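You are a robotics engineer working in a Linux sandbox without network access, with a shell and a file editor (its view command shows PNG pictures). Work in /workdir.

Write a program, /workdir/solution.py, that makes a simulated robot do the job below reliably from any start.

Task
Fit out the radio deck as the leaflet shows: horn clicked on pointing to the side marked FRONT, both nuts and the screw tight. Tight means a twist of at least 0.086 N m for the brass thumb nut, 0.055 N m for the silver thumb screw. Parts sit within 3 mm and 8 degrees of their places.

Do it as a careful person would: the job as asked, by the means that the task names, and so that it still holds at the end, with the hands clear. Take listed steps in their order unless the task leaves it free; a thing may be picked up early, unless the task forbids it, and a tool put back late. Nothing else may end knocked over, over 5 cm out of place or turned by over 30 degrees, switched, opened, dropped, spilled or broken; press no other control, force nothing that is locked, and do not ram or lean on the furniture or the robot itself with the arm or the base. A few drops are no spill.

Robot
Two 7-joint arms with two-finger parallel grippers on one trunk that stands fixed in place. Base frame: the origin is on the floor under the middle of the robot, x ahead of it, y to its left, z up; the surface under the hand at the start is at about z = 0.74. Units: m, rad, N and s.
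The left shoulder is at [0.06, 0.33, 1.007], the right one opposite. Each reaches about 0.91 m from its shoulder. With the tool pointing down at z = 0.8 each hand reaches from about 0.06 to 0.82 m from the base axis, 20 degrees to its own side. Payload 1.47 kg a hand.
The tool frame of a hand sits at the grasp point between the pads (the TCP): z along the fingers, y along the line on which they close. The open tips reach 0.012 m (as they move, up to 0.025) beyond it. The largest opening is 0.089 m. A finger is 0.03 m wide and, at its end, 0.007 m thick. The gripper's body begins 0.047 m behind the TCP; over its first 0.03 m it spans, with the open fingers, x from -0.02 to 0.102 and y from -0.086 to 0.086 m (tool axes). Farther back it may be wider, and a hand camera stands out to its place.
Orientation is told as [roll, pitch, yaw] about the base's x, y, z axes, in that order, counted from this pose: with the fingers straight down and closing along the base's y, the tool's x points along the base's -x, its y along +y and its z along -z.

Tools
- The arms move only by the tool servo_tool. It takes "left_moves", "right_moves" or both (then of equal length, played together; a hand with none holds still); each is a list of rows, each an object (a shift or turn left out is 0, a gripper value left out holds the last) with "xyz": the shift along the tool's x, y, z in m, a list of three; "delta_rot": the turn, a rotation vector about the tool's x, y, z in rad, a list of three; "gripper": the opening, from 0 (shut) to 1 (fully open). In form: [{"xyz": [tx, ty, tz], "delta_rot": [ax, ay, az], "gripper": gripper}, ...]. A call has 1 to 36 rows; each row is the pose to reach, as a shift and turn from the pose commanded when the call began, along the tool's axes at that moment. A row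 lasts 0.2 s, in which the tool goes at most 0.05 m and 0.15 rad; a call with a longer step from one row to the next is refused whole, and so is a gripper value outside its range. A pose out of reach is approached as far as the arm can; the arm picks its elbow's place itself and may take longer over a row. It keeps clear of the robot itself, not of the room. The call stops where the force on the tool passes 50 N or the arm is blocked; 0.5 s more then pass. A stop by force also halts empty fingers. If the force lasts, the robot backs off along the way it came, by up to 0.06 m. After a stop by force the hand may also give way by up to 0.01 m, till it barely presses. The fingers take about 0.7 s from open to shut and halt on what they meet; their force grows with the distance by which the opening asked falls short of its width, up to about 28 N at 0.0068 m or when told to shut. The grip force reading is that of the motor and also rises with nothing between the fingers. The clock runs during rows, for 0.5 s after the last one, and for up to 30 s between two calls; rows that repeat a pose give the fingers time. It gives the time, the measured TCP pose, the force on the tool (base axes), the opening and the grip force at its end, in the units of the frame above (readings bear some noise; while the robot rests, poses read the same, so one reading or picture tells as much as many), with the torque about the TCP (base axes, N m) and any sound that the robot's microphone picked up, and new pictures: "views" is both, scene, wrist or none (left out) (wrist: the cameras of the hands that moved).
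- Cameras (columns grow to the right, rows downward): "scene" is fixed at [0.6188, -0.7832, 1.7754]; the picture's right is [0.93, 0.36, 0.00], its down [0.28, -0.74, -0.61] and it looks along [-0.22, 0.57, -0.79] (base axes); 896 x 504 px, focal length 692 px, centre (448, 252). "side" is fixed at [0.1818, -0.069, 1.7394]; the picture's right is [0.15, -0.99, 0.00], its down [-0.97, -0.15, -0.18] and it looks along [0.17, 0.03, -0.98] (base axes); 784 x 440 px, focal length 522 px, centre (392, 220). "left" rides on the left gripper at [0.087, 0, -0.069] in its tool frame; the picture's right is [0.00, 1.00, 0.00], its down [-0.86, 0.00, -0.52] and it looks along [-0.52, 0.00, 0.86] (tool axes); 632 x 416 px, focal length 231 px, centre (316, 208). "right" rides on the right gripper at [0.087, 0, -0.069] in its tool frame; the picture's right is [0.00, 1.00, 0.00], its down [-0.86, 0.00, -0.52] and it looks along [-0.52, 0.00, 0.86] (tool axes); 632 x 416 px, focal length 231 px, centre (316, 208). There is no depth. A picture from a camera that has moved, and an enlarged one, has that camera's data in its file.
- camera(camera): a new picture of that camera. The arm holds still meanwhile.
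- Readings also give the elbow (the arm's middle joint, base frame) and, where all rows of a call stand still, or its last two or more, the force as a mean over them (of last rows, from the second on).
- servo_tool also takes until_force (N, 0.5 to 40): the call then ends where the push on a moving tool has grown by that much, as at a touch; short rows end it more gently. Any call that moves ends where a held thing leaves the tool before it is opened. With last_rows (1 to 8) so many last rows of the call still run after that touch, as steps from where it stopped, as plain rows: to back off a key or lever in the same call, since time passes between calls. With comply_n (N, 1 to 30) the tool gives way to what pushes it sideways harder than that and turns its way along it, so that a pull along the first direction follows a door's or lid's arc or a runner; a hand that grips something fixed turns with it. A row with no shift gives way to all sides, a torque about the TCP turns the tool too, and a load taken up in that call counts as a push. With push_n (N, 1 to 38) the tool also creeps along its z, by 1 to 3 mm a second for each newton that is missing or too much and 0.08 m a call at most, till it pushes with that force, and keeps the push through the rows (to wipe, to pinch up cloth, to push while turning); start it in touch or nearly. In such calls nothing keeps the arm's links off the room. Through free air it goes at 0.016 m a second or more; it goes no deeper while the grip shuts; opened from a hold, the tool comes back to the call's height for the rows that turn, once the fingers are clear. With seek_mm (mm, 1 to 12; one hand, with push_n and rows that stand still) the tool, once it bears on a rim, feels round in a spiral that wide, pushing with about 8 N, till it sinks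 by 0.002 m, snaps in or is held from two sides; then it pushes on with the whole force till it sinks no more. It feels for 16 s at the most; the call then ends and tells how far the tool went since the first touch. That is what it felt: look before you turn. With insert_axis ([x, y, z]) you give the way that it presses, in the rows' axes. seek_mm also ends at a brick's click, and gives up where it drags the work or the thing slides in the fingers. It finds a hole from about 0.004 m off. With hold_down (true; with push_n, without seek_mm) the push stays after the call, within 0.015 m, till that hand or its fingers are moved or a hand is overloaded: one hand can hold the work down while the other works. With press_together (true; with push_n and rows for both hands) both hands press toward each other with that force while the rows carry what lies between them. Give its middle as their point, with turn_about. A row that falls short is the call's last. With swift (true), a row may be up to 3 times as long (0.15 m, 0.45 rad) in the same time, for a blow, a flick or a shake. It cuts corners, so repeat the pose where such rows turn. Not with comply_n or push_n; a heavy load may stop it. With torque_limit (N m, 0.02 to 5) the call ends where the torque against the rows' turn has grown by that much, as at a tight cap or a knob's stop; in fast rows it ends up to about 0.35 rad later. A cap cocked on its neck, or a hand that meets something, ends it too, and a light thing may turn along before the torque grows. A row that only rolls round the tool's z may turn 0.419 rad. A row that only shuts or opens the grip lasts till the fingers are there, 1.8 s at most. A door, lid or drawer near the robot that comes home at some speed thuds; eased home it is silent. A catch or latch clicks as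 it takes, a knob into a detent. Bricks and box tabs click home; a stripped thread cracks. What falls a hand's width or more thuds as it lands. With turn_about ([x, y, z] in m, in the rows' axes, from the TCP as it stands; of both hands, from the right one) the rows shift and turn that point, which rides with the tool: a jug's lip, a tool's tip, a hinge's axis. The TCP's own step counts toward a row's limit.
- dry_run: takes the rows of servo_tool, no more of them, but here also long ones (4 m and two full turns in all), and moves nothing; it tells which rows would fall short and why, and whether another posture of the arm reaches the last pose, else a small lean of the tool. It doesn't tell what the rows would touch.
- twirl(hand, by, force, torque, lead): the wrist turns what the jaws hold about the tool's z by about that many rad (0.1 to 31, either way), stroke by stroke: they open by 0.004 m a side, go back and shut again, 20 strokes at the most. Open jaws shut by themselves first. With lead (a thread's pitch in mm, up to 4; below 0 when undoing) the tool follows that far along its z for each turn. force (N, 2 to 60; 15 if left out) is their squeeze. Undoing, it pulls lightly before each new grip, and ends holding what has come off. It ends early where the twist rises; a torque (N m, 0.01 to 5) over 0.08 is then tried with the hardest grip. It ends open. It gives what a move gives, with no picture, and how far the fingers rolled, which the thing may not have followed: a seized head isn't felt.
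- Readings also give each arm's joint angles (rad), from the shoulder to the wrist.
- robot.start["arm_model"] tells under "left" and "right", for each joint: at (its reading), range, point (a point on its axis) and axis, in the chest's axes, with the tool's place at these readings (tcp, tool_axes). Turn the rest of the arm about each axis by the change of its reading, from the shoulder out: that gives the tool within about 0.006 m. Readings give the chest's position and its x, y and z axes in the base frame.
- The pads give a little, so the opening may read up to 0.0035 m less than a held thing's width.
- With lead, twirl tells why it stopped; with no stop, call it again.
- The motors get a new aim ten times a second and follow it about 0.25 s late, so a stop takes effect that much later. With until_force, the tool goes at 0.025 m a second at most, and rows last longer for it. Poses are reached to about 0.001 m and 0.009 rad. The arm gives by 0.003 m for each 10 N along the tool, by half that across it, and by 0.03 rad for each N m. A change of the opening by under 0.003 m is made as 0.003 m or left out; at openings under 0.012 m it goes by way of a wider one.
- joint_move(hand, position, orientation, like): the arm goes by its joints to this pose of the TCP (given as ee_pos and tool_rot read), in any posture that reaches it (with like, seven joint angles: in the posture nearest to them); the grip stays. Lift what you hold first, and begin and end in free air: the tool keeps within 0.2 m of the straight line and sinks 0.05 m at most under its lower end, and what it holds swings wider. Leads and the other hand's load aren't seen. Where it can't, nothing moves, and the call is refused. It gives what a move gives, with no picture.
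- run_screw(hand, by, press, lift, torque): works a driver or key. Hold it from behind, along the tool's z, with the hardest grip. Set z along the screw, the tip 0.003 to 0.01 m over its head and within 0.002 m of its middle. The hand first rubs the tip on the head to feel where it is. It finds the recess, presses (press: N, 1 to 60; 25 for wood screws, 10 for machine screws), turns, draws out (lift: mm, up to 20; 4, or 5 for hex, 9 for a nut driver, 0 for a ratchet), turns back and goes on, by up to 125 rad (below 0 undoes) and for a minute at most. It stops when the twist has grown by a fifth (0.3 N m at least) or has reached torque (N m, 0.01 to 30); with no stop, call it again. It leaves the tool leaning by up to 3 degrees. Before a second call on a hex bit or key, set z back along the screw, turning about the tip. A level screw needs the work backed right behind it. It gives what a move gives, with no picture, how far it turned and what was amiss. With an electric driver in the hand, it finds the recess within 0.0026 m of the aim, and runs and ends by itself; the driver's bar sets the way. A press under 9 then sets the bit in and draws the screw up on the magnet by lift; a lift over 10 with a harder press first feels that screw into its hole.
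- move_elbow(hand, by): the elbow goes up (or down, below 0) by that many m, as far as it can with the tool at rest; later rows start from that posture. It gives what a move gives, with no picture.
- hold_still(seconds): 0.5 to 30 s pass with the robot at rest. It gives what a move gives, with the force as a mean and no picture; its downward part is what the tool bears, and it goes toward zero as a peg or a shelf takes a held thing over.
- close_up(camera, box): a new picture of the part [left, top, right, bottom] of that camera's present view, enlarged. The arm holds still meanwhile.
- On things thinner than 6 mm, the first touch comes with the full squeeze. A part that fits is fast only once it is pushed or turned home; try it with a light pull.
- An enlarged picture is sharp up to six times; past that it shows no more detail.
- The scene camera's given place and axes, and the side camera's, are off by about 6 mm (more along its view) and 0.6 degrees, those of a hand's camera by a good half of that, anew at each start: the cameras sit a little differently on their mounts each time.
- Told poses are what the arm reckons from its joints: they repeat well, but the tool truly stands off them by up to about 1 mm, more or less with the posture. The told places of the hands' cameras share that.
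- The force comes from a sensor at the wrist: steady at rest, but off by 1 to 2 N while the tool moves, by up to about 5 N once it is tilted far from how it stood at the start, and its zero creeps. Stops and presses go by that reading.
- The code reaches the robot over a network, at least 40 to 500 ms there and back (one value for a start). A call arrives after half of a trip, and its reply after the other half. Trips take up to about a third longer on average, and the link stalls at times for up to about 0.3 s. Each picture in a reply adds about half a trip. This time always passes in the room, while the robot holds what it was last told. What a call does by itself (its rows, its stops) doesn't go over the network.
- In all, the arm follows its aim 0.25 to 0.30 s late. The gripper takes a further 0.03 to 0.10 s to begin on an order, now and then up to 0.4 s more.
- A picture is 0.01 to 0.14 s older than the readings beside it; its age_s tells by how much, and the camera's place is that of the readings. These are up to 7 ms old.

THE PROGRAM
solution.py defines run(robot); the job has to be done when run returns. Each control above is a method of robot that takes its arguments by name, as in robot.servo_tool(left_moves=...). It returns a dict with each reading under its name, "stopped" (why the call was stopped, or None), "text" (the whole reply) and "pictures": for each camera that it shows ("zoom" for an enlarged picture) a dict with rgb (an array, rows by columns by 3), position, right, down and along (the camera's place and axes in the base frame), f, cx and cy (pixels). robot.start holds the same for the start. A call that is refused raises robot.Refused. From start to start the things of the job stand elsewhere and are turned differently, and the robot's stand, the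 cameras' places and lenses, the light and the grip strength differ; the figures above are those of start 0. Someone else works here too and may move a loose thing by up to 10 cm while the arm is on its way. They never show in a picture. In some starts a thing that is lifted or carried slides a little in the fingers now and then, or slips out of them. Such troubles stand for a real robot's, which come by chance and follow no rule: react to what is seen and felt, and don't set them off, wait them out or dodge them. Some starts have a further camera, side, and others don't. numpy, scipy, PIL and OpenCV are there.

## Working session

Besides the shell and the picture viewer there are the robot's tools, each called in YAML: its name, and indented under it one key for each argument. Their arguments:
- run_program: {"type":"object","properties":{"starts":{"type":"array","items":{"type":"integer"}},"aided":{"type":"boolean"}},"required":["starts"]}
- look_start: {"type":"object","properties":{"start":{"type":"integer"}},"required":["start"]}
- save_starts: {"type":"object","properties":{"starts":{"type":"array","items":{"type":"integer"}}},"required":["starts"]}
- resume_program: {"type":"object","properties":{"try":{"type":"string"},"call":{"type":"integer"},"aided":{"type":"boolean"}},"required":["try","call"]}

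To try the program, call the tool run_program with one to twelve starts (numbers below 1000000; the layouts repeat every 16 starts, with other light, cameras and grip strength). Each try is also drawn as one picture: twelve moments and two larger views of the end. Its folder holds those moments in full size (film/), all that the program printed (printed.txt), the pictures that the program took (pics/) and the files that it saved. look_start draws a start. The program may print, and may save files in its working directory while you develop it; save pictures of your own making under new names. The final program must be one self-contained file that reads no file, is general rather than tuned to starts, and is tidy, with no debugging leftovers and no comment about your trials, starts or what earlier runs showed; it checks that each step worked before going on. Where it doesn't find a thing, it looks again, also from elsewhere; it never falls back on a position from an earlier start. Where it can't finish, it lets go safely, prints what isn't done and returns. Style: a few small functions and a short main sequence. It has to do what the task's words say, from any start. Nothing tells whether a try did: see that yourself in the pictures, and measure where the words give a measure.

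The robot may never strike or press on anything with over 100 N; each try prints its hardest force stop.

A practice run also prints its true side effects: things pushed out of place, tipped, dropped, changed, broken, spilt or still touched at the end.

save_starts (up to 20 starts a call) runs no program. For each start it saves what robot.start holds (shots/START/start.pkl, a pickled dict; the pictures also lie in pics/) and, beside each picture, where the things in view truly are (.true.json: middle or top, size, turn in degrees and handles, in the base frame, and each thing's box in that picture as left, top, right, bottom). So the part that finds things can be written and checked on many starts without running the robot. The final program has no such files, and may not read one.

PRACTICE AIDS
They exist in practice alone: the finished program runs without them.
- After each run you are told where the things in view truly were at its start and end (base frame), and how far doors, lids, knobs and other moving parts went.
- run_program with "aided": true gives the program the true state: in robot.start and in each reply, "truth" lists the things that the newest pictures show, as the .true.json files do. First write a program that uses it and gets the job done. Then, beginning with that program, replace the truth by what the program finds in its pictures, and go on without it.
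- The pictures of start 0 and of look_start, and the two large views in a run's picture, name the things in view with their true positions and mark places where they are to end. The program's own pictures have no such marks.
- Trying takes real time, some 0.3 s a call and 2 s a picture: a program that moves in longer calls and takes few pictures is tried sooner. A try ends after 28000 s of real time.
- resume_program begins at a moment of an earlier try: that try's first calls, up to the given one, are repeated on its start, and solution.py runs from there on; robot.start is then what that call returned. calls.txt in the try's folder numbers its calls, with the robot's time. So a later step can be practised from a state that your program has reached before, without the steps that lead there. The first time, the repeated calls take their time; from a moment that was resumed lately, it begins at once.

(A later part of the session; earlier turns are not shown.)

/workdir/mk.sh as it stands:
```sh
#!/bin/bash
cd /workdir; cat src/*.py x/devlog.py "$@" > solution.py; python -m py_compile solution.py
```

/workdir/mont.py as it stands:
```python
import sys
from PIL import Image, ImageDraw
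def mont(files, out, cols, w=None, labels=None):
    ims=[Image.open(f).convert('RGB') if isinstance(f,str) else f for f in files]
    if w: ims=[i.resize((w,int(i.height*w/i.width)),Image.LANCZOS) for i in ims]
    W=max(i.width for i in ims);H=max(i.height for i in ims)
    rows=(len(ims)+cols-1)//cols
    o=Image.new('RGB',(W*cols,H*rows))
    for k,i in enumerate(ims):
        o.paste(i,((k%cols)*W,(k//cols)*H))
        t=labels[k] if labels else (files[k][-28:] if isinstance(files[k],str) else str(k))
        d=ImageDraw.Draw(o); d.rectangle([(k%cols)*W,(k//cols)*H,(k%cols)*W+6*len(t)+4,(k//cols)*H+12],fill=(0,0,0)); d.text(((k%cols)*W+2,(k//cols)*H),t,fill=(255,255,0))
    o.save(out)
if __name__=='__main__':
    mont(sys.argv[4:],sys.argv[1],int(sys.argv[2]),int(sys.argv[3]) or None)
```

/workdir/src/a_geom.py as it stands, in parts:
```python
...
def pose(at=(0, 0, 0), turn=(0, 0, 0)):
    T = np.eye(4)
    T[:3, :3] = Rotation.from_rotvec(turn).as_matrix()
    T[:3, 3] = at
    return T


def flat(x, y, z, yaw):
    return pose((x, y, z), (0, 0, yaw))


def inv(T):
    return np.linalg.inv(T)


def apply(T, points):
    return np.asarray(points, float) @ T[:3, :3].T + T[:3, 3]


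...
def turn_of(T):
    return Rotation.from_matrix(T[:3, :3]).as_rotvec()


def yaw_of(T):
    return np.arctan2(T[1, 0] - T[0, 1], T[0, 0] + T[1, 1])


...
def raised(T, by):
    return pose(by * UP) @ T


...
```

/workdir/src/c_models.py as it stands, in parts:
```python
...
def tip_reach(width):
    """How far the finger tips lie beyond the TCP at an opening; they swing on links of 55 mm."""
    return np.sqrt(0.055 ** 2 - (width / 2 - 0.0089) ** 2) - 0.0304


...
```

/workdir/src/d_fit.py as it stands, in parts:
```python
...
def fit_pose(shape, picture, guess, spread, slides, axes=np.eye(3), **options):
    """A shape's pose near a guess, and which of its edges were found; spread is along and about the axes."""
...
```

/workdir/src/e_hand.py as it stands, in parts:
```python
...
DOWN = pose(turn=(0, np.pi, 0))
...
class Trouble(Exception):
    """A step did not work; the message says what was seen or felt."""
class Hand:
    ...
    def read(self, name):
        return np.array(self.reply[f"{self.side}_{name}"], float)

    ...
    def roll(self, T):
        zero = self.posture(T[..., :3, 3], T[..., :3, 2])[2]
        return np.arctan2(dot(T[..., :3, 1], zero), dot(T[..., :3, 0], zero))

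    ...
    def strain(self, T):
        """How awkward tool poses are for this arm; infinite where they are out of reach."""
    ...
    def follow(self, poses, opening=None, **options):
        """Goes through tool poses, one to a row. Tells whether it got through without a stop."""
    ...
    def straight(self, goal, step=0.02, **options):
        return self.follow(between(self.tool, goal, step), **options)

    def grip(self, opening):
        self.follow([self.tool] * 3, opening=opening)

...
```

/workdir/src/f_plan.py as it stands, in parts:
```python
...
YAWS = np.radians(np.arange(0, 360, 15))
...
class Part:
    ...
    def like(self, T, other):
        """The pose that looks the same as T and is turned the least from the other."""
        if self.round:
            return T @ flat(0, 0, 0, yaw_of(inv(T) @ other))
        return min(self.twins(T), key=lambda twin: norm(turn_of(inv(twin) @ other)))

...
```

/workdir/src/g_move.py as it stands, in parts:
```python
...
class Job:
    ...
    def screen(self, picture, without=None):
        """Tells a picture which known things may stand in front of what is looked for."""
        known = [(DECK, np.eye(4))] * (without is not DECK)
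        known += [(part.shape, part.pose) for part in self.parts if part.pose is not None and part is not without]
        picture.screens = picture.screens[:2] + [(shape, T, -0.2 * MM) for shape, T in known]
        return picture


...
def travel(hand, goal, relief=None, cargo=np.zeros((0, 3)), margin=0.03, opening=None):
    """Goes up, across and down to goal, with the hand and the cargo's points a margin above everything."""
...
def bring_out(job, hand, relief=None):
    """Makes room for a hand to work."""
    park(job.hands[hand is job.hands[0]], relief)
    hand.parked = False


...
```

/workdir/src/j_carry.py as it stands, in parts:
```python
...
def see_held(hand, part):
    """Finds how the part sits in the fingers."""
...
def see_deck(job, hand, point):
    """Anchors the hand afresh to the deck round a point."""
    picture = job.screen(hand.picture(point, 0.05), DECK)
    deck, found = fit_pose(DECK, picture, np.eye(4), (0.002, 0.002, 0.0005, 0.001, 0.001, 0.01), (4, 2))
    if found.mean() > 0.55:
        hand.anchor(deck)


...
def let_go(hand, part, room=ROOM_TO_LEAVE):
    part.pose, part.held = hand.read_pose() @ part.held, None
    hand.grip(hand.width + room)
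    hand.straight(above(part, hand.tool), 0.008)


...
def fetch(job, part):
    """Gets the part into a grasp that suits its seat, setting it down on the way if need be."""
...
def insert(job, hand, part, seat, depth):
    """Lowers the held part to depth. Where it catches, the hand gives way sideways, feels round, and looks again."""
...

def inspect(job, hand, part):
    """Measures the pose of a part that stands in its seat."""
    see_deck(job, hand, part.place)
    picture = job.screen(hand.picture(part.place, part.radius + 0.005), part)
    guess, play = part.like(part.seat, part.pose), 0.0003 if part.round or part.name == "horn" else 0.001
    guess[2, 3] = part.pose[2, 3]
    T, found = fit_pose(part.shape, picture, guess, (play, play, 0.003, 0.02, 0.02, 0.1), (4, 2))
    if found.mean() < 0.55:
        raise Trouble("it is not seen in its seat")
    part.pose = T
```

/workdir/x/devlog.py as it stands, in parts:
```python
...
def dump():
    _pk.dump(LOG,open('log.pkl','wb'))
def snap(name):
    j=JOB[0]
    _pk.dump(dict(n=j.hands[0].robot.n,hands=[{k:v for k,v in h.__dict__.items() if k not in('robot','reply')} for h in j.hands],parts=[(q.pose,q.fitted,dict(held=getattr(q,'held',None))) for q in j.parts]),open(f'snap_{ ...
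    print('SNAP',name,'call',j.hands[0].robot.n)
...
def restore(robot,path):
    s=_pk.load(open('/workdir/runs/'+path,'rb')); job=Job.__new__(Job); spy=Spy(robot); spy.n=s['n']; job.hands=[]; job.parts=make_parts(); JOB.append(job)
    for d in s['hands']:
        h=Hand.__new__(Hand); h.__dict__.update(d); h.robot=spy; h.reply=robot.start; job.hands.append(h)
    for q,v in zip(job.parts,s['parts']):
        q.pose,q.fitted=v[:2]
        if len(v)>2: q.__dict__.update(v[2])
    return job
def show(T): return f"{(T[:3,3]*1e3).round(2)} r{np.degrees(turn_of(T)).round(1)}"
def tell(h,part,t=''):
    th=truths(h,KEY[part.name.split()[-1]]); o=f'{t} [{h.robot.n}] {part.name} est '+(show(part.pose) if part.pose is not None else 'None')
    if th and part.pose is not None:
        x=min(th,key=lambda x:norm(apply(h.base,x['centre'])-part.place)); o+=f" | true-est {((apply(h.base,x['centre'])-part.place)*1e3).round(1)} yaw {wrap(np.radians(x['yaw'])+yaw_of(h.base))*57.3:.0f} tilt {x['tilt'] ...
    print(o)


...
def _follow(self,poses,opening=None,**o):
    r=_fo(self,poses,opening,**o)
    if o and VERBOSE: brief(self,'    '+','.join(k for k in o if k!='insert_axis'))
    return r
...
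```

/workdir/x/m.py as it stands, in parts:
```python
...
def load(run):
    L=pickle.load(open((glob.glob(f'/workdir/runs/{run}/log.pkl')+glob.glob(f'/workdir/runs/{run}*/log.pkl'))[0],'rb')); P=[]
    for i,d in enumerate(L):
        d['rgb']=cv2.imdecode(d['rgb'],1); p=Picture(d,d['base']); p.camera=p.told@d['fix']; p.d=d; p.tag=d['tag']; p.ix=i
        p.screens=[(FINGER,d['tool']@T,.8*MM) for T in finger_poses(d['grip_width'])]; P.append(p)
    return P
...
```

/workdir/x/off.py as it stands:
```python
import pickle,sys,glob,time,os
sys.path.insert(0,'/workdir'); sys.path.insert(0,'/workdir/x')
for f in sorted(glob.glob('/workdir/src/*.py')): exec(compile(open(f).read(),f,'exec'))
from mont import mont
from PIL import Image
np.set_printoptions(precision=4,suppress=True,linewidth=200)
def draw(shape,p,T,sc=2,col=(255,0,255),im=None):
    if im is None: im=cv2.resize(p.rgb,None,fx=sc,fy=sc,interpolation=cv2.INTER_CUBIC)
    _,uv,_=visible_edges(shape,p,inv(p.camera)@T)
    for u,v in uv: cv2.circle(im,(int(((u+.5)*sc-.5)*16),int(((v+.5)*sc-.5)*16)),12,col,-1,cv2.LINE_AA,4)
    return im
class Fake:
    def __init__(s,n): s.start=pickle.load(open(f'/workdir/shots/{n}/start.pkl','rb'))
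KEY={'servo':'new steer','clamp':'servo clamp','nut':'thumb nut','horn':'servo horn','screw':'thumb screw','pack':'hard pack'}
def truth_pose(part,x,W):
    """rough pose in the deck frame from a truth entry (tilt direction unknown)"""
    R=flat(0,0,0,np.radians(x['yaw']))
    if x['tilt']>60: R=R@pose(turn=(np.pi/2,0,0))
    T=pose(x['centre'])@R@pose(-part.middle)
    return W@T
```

```bash
cd /workdir && cat > x/q.py <<'E'
exec(open('x/off.py').read())
for f in sorted(glob.glob('runs/008*/snap_cal.pkl')):
    s=pickle.load(open(f,'rb')); o=f[5:17]
    for h in s['hands']:
        m0=pose((.087,0,-.069)); S=h['mount'][:3,3]*1e3
        o+=f" mount{S.round(2)} r{turn_of(h['mount']).round(3)} fix{(h['fix'][:3,3]*1e3).round(1)}"
    print(o)
s=pickle.load(open('runs/016_start0/snap_nuts.pkl','rb'))
for h in s['hands']: print((h['slack'][:3,3]*1e3).round(2),turn_of(h['slack']),h['mount'][:3,3]*1e3)
E
python x/q.py; python - <<'E'
import pickle,numpy as np
s=pickle.load(open('/workdir/shots/0/start.pkl','rb'))
print(s['arm_model']['right'])
E
```

```text
008_start0/s mount[ 86.76   0.02 -68.99] r[-0.426 -0.426  1.53 ] fix[-0.8  2.3  0.5] mount[ 86.59  -0.09 -70.28] r[-0.425 -0.425  1.529] fix[-1.7 -0.7 -8.8]
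008_start1/s mount[ 86.84   0.   -69.02] r[-0.426 -0.425  1.527] fix[-3.1  4.5 -4.1] mount[ 86.9   -0.09 -70.11] r[-0.426 -0.425  1.527] fix[2.9 1.7 4.7]
008_start10/ mount[ 87.14  -0.06 -68.69] r[-0.426 -0.427  1.528] fix[ 1.4 -1.4 -1.2] mount[ 86.23   0.03 -69.38] r[-0.425 -0.427  1.529] fix[ 1.3 -1.9 -9.6]
008_start14/ mount[ 86.77  -0.16 -68.92] r[-0.426 -0.425  1.527] fix[ 0.9 -1.8  3.9] mount[ 87.04  -0.27 -70.3 ] r[-0.426 -0.425  1.529] fix[-1.2  2.1  8.2]
008_start2/s mount[ 86.71  -0.07 -68.78] r[-0.426 -0.426  1.528] fix[ 0.6 -4.1 -1.9] mount[ 86.99  -0.06 -70.12] r[-0.427 -0.426  1.528] fix[-2.1  2.5 -4.6]
008_start5/s mount[ 87.03  -0.28 -68.94] r[-0.429 -0.427  1.528] fix[ 0.7  0.7 -6.6] mount[ 86.73  -0.01 -70.28] r[-0.427 -0.426  1.528] fix[ 2.7 -0.7 -6.6]
008_start7/s mount[ 86.64  -0.06 -69.06] r[-0.425 -0.425  1.528] fix[-2.6  2.  -2.6] mount[ 86.71   0.06 -69.98] r[-0.426 -0.426  1.53 ] fix[ 2.3 -1.7 -1.9]
008_start9/s mount[ 86.76   0.09 -69.18] r[-0.426 -0.428  1.529] fix[-3.8  0.6  2.6] mount[ 86.44   0.17 -69.91] r[-0.425 -0.427  1.528] fix[-0.5 -0.9  1.7]
[-0.76  0.2   0.05] [ 0.0002 -0.0002  0.0001] [ 86.6512  -0.1854 -68.9623]
[ 0.41 -0.36  0.02] [ 0.0002 -0.      0.0001] [ 86.5878  -0.0608 -70.3172]
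{'at': [1.3247, -0.69551, -0.75468, 2.16299, -0.45501, 1.53048, -2.42182], 'range': [[-3.05433, 3.05433], [-2.02458, 2.05949], [-3.05433, 3.05433], [-0.05236, 3.15905], [-3.05433, 3.05433], [-1.65806, 3.10669], [-3.05433, 3.05433]], 'point': [[0.06, -0.33, 0.0], [0.06, -0.33, 0.0], [0.0143, -0.5121, 0.225], [0.0563, -0.4924, 0.2495], [0.3383, -0.2905, 0.3049], [0.3383, -0.2905, 0.3049], [0.3954, -0.2405, 0.2078]], 'axis': [[0.0, 0.0, 1.0], [-0.9699, 0.2436, 0.0], [-0.1561, -0.6214, 0.7678], [-0.5784, 0.6876, 0.439], [0.7514, 0.6585, -0.0413], [-0.6591, 0.7521, -0.0001], [-0.0006, -0.0007, -1.0]], 'slides': [False, False, False, False, False, False, False], 'tcp': [0.3953, -0.2406, 0.058], 'tool_axes': [[-1.0, 0.0001, 0.0006], [0.0001, 1.0, -0.0007], [-0.0006, -0.0007, -1.0]]}
```

```bash
cd /workdir && python - <<'E'
s=open('src/e_hand.py').read()
s=s.replace('''    def grip(self, opening):''','''    def twist(self, by, opening, **options):
        """Sets the fingers, then turns the last joint alone."""
        turns = np.linspace(0, by, int(abs(by) / 0.2) + 2)
        return self.follow([self.tool @ inv(self.slack) @ flat(0, 0, 0, a) @ self.slack for a in turns], opening, **options)

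    def grip(self, opening):''')
open('src/e_hand.py','w').write(s)
s=open('src/j_carry.py').read()
s=s[:s.index('def inspect')]+'''def inspect(job, hand, part, level, aside, upward):
    """Measures the pose of a part in its seat, where it is expected at a level, give or take aside and upward."""
    guess = part.like(part.seat, part.pose)
    guess[2, 3] = level
    see_deck(job, hand, guess[:3, 3])
    picture = job.screen(hand.picture(apply(guess, part.middle), part.radius + 0.005), part)
    T, found = fit_pose(part.shape, picture, guess, (aside, aside, upward, 5 * upward, 5 * upward, 0.1), (4, 2))
    if found.mean() < 0.55:
        raise Trouble("it is not seen in its seat")
    part.pose = T
'''
open('src/j_carry.py','w').write(s)
E
cat > src/k_fit.py <<'E'


# ---------------------------------------------------------------- the steps of the leaflet

def tighten(job, part, tips, sweep, twist):
    """Turns a nut or the screw home, in strokes of sweep with the finger tips at a height, until twist is felt."""
    width, relief = part.widths[0], job.relief()
    stands = [flat(*part.seat[:2, 3], tips + tip_reach(width), yaw) @ DOWN for yaw in (YAWS if sweep > 1 else (0, np.pi))]
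    hand, stand = min(((hand, T) for hand in job.hands for T in stands),
                      key=lambda pair: 0.5 * pair[0].parked + pair[0].strain(pair[1]) + 0.2 * abs(pair[0].roll(pair[1])))
    bring_out(job, hand, relief)
    travel(hand, raised(stand, 0.02), relief, margin=0.006, opening=width + 0.005)
    see_deck(job, hand, part.place)
    if not hand.straight(stand, 0.003, until_force=5):
        raise Trouble("the fingers do not get round it")
    felt = 0
    for _ in range(int(70 / sweep)):
        hand.twist(-sweep / 2 - yaw_of(inv(stand) @ hand.tool), width + 0.005)
        felt = 0 if hand.twist(sweep, 0, torque_limit=twist) else felt + 1
        if felt == 2 or hand.width < width - 0.003:
            break
    hand.twist(-yaw_of(inv(stand) @ hand.tool), width + 0.005)
    hand.straight(raised(stand, 0.02))
    return hand
E
cat > x/e6.py <<'E'
def run(robot):
    job=restore(robot,'014_start0/snap_in_second.pkl'); hand=job.hands[1]; part=job.parts[3]
    try:
        let_go(hand,part); t0=_time.time()
        hand=tighten(job,part,.0537,.72,.115); print('real',_time.time()-t0)
        inspect(job,hand,part,.050,.0003,.003); tell(hand,part,'inspect')
        servo=job.parts[0]; inspect(job,hand,servo,.0157,.001,.0001); tell(hand,servo,'servo')
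        for p in job.parts[4:6]: p.seat[:2,3]=apply(servo.pose,(-.01,0,.044))[:2]
        snap('nuts'); part=job.parts[4]
        hand,goal=fetch(job,part); print(part.name,hand.side,'held',show(part.held))
        insert(job,hand,part,goal,.0585); tell(hand,part,'in'); snap('in_horn')
        for f in (6,10,15,20,26):
            hand.follow([hand.tool]*8,push_n=f,insert_axis=(-hand.tool[2,:3]).tolist()); print(hand.reply.keys() if f==6 else '')
        see_held(hand,part); tell(hand,part,'pushed'); let_go(hand,part); inspect(job,hand,part,.0553,.0003,.003); tell(hand,part,'inspect'); snap('horn')
    finally: dump()
E
sed -i "s/if o and VERBOSE: brief/if o and VERBOSE and ('torque_limit' not in o or not r or abs(self.read('ft_torque')[2])>.07): brief/" x/devlog.py; ./mk.sh x/e6.py
```

```text
(no output)
```

resume_program:
  try: "014_start0"
  call: 239
  aided: true

```text
start 0: the program crashed; ended at 801 s after 174 calls; force stops 0; side effects: none; picture: runs/018_start0/film.png
truly, at the start (base frame, m): new steering servo middle [0.325, -0.147, 0.766], turned -177.0 degrees; blue servo clamp middle [0.505, 0.166, 0.76], turned -90.0 degrees; yellow hard pack middle [0.55, -0.174, 0.762], turned 82.0 degrees; brass thumb nut middle [0.415, 0.22, 0.754], turned -90.0 degrees; brass thumb nut middle [0.414, 0.149, 0.754], turned 91.0 degrees; red servo horn middle [0.511, 0.085, 0.754], turned -90.0 degrees; silver thumb screw middle [0.398, -0.248, 0.756], turned 48.0 degrees; radio deck middle [0.46, -0.05, 0.778], turned -90.0 degrees; green parts board middle [0.46, -0.05, 0.749], turned -90.0 degrees; yellow tool chest middle [0.455, 0.365, 0.764], turned -90.0 degrees; radio deck leaflet middle [0.697, -0.101, 0.873], turned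 -90.0 degrees; beige tent roll middle [0.362, 0.37, 0.761], turned -90.0 degrees; white cool box lid middle [0.535, 0.38, 0.757], turned -90.0 degrees; red fire extinguisher middle [0.46, 0.435, 0.774], turned -90.0 degrees; green jerry can middle [0.375, 0.448, 0.774], turned -90.0 degrees
truly, at the end (base frame, m): new steering servo middle [0.46, 0.0, 0.788], turned -90.0 degrees; blue servo clamp middle [0.46, -0.001, 0.797], turned -90.0 degrees; yellow hard pack middle [0.551, -0.173, 0.762], turned 82.0 degrees; brass thumb nut middle [0.46, -0.036, 0.804], turned -108.0 degrees; brass thumb nut middle [0.459, 0.034, 0.804], turned 92.0 degrees; red servo horn middle [0.449, 0.008, 0.811], turned -81.0 degrees; silver thumb screw middle [0.398, -0.248, 0.756], turned 48.0 degrees; radio deck middle [0.46, -0.049, 0.778], turned -89.0 degrees; green parts board middle [0.461, -0.049, 0.749], turned -90.0 degrees; radio deck leaflet middle [0.697, -0.101, 0.873], turned -90.0 degrees; red jerry can middle [0.375, 0.5, 0.774], turned -90.0 degrees; green jerry can middle [0.375, 0.448, 0.774], turned -90.0 degrees; white gas bottle middle [0.46, 0.498, 0.772], turned -90.0 degrees; red fire extinguisher middle [0.46, 0.435, 0.774], turned -90.0 degrees; beige tent roll middle [0.362, 0.37, 0.761], turned -90.0 degrees; yellow tool chest middle [0.455, 0.365, 0.764], turned -90.0 degrees
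F [0.7 1.  0.2] T [-0.07  0.07 -0.04] w 0.014 the right tool went since the first touch: [-0.0007, -0.0004, 0.0001] | stopped in row 10 (right hand): it sank and bears again, or is held from two sides
    until_force [400] t 765.6 part [-59.1   0.8  58.6] F [0.7 0.2 0.6] T [-0.01  0.08 -0.04] w 0.014 stopped in row 5 (right hand): touch
    push_n,comply_n [401] t 768.2 part [-59.3   1.3  58.5] F [0.3 0.8 4.8] T [-0.06  0.11 -0.04] w 0.014 
    push_n,seek_mm [402] t 785.0 part [-58.8   0.7  58.5] F [2.6 2.9 2.5] T [ 0.01 -0.02 -0.04] w 0.014 the right tool went since the first touch: [-0.0006, -0.0005, 0.0]
in [403] horn est [-57.93  -0.3   58.67] r[ 0.1 -0.2 -0.7] | true-est [-0.9  0.7 -0.6] yaw -0 tilt 1
SNAP in_horn call 403
    push_n [404] t 787.4 part [-58.9   0.8  58.4] F [0.4 0.8 7.2] T [-0.09  0.04 -0.05] w 0.014 
dict_keys(['stopped', 'text', 'time', 'left_ee_pos', 'left_tool_rot', 'left_force', 'left_mean force', 'left_ft_torque', 'left_grip_width', 'left_grip_force', 'left_joint angles', 'left_elbow', 'right_ee_pos', 'right_tool_rot', 'right_force', 'right_mean force', 'right_ft_torque', 'right_grip_width', 'right_grip_force', 'right_joint angles', 'right_elbow', "right joints allow a turn about the tool's z of", 'chest position', 'chest axes', 'truth', 'pictures'])
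    push_n [405] t 789.7 part [-58.8   0.9  58.4] F [-1.  -0.4 10.9] T [-0.16  0.08 -0.07] w 0.014 

    push_n [406] t 791.9 part [-58.9   1.   58.3] F [-1.5 -1.2 15.4] T [-0.23  0.09 -0.07] w 0.014 

    push_n [407] t 794.1 part [-59.    1.2  58.2] F [-3.8 -2.9 21.1] T [-0.34  0.13 -0.08] w 0.014 

    push_n [408] t 796.4 part [-59.3   1.6  58.2] F [-5.5 -4.4 26.1] T [-0.41  0.17 -0.1 ] w 0.014 

pushed [409] horn est [-58.34   0.65  58.52] r[ 0.3 -0.4  0.2] | true-est [-0.7  0.7 -0.4] yaw 1 tilt 1
Traceback (most recent call last):
  File "solution.py", line 1372, in run
    see_held(hand,part); tell(hand,part,'pushed'); let_go(hand,part); inspect(job,hand,part,.0553,.0003,.003); tell(hand,part,'inspect'); snap('horn')
                                                                      ~~~~~~~^^^^^^^^^^^^^^^^^^^^^^^^^^^^^^^^
  File "solution.py", line 1248, in inspect
    raise Trouble("it is not seen in its seat")
<run_path>.Trouble: it is not seen in its seat
```

```bash
cd /workdir && head -22 runs/018_start0/printed.txt | cut -c1-200; N=$(python x/m.py 018_start0 list | tr ' ' '\n' | tail -1 | cut -d: -f1); python x/m.py 018_start0 4,5,6,$((N-5)),$((N-4)),$((N-3)),$((N-2)),$N 4 480
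```

```text
    until_force [246] t 514.4 tool [-83.4   0.1  78.2] F [ 0.3  0.2 -0.4] T [ 0.    0.05 -0.02] w 0.0187 
   [352 t709.4] servo_tool stopped=stopped in row 5 (right hand): the torque grew by the amount asked; the commanded pose is now the measured one sound=None
    torque_limit [352] t 709.4 tool [-83.7  -0.4  78.4] F [-0.5  0.3 -0.3] T [-0.03  0.09 -0.13] w 0.0145 stopped in row 5 (right hand): the torque grew by the amount asked
   [354 t712.4] servo_tool stopped=stopped in row 3 (right hand): the torque grew by the amount asked; the commanded pose is now the measured one sound=None
    torque_limit [354] t 712.4 tool [-83.4  -0.2  78.8] F [0.  1.2 0.2] T [-0.04  0.06 -0.1 ] w 0.0145 stopped in row 3 (right hand): the torque grew by the amount asked
real 510.9260172843933
inspect [358] second nut est [-83.04   0.09  49.11] r[-0.1  0.  75.1] | true-est [-0.9  0.9  0.2] yaw -178 tilt 0
servo [360] servo est [-48.08   0.13  15.7 ] r[0.  0.  0.6] | true-est [-1.   0.5 -0.1] yaw -0 tilt 0
SNAP nuts call 360
    until_force [366] t 726.9 tool [-134.3   65.3   26. ] F [0.5 0.4 0.2] T [-0.06  0.08 -0.04] w 0.0235 
horn right held [ 0.07  0.   25.97] r[126.9 127.2   0.5]
    until_force [380] t 738.6 part [-59.3   1.2  58.6] F [0.6 0.4 0.5] T [-0.04  0.09 -0.04] w 0.014 stopped in row 4 (right hand): touch
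    push_n,comply_n [381] t 741.2 part [-59.4   1.4  58.6] F [0.3 1.  4.6] T [-0.08  0.1  -0.04] w 0.014 
    push_n,seek_mm [382] t 755.6 part [-59.1   0.9  58.6] F [0.7 1.  0.2] T [-0.07  0.07 -0.04] w 0.014 the right tool went since the first touch: [-0.0007, -0.0004, 0.0001] | stopped in row 10 (right
    until_force [400] t 765.6 part [-59.1   0.8  58.6] F [0.7 0.2 0.6] T [-0.01  0.08 -0.04] w 0.014 stopped in row 5 (right hand): touch
    push_n,comply_n [401] t 768.2 part [-59.3   1.3  58.5] F [0.3 0.8 4.8] T [-0.06  0.11 -0.04] w 0.014 
    push_n,seek_mm [402] t 785.0 part [-58.8   0.7  58.5] F [2.6 2.9 2.5] T [ 0.01 -0.02 -0.04] w 0.014 the right tool went since the first touch: [-0.0006, -0.0005, 0.0]
in [403] horn est [-57.93  -0.3   58.67] r[ 0.1 -0.2 -0.7] | true-est [-0.9  0.7 -0.6] yaw -0 tilt 1
SNAP in_horn call 403
    push_n [404] t 787.4 part [-58.9   0.8  58.4] F [0.4 0.8 7.2] T [-0.09  0.04 -0.05] w 0.014 
dict_keys(['stopped', 'text', 'time', 'left_ee_pos', 'left_tool_rot', 'left_force', 'left_mean force', 'left_ft_torque', 'left_grip_width', 'left_grip_force', 'left_joint angles', 'left_elbow', 'right
    push_n [405] t 789.7 part [-58.8   0.9  58.4] F [-1.  -0.4 10.9] T [-0.16  0.08 -0.07] w 0.014 
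```

View /workdir/v/a.png

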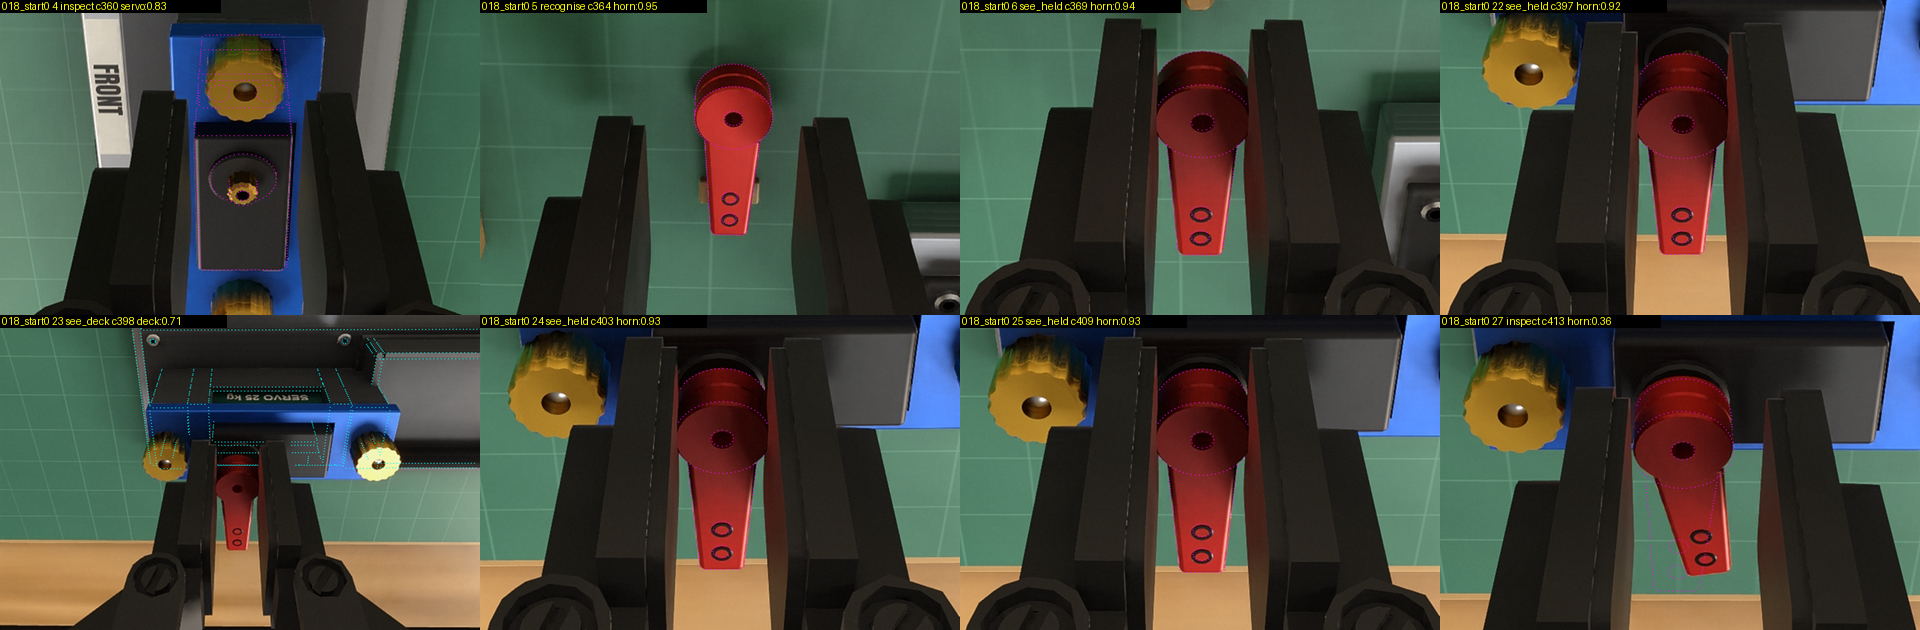

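```bash
cd /workdir; ls; ls src x runs; wc -l src/*.py; cat mk.sh
```

```text
__pycache__
mk.sh
mont.py
pics
runs
shots
show.py
show2.py
solution.py
src
start0
v
x
runs:
002_start2
003_start0
004_start7
005_start15
006_start0
007_start0
007_start4
007_start7
008_start0
008_start1
008_start10
008_start14
008_start2
008_start5
008_start7
008_start9
009_start0
010_start0
011_start0
012_start0
013_start0
014_start0
015_start0
016_start0
017_start0
018_start0

src:
a_geom.py
b_shape.py
c_models.py
d_fit.py
e_hand.py
f_plan.py
g_move.py
h_see.py
i_find.py
j_carry.py
k_fit.py

x:
M15.npy
M7.npy
c1.py
c2.py
c3.py
c4.py
c5.py
c6.py
c7.py
c8.py
c9.py
cal7.npy
deck7.pkl
deck7b.pkl
dev.py
devlog.py
e1.py
e2.py
e3.py
e4.py
e5.py
e6.py
lib0.py
m.py
mount15.npy
off.py
q.py
t1.py
t2.py
t3.py
tab.py
   79 src/a_geom.py
  104 src/b_shape.py
  131 src/c_models.py
  144 src/d_fit.py
  154 src/e_hand.py
  193 src/f_plan.py
   65 src/g_move.py
   74 src/h_see.py
  165 src/i_find.py
  140 src/j_carry.py
   24 src/k_fit.py
 1273 total
#!/bin/bash
cd /workdir; cat src/*.py x/devlog.py "$@" > solution.py; python -m py_compile solution.py
```

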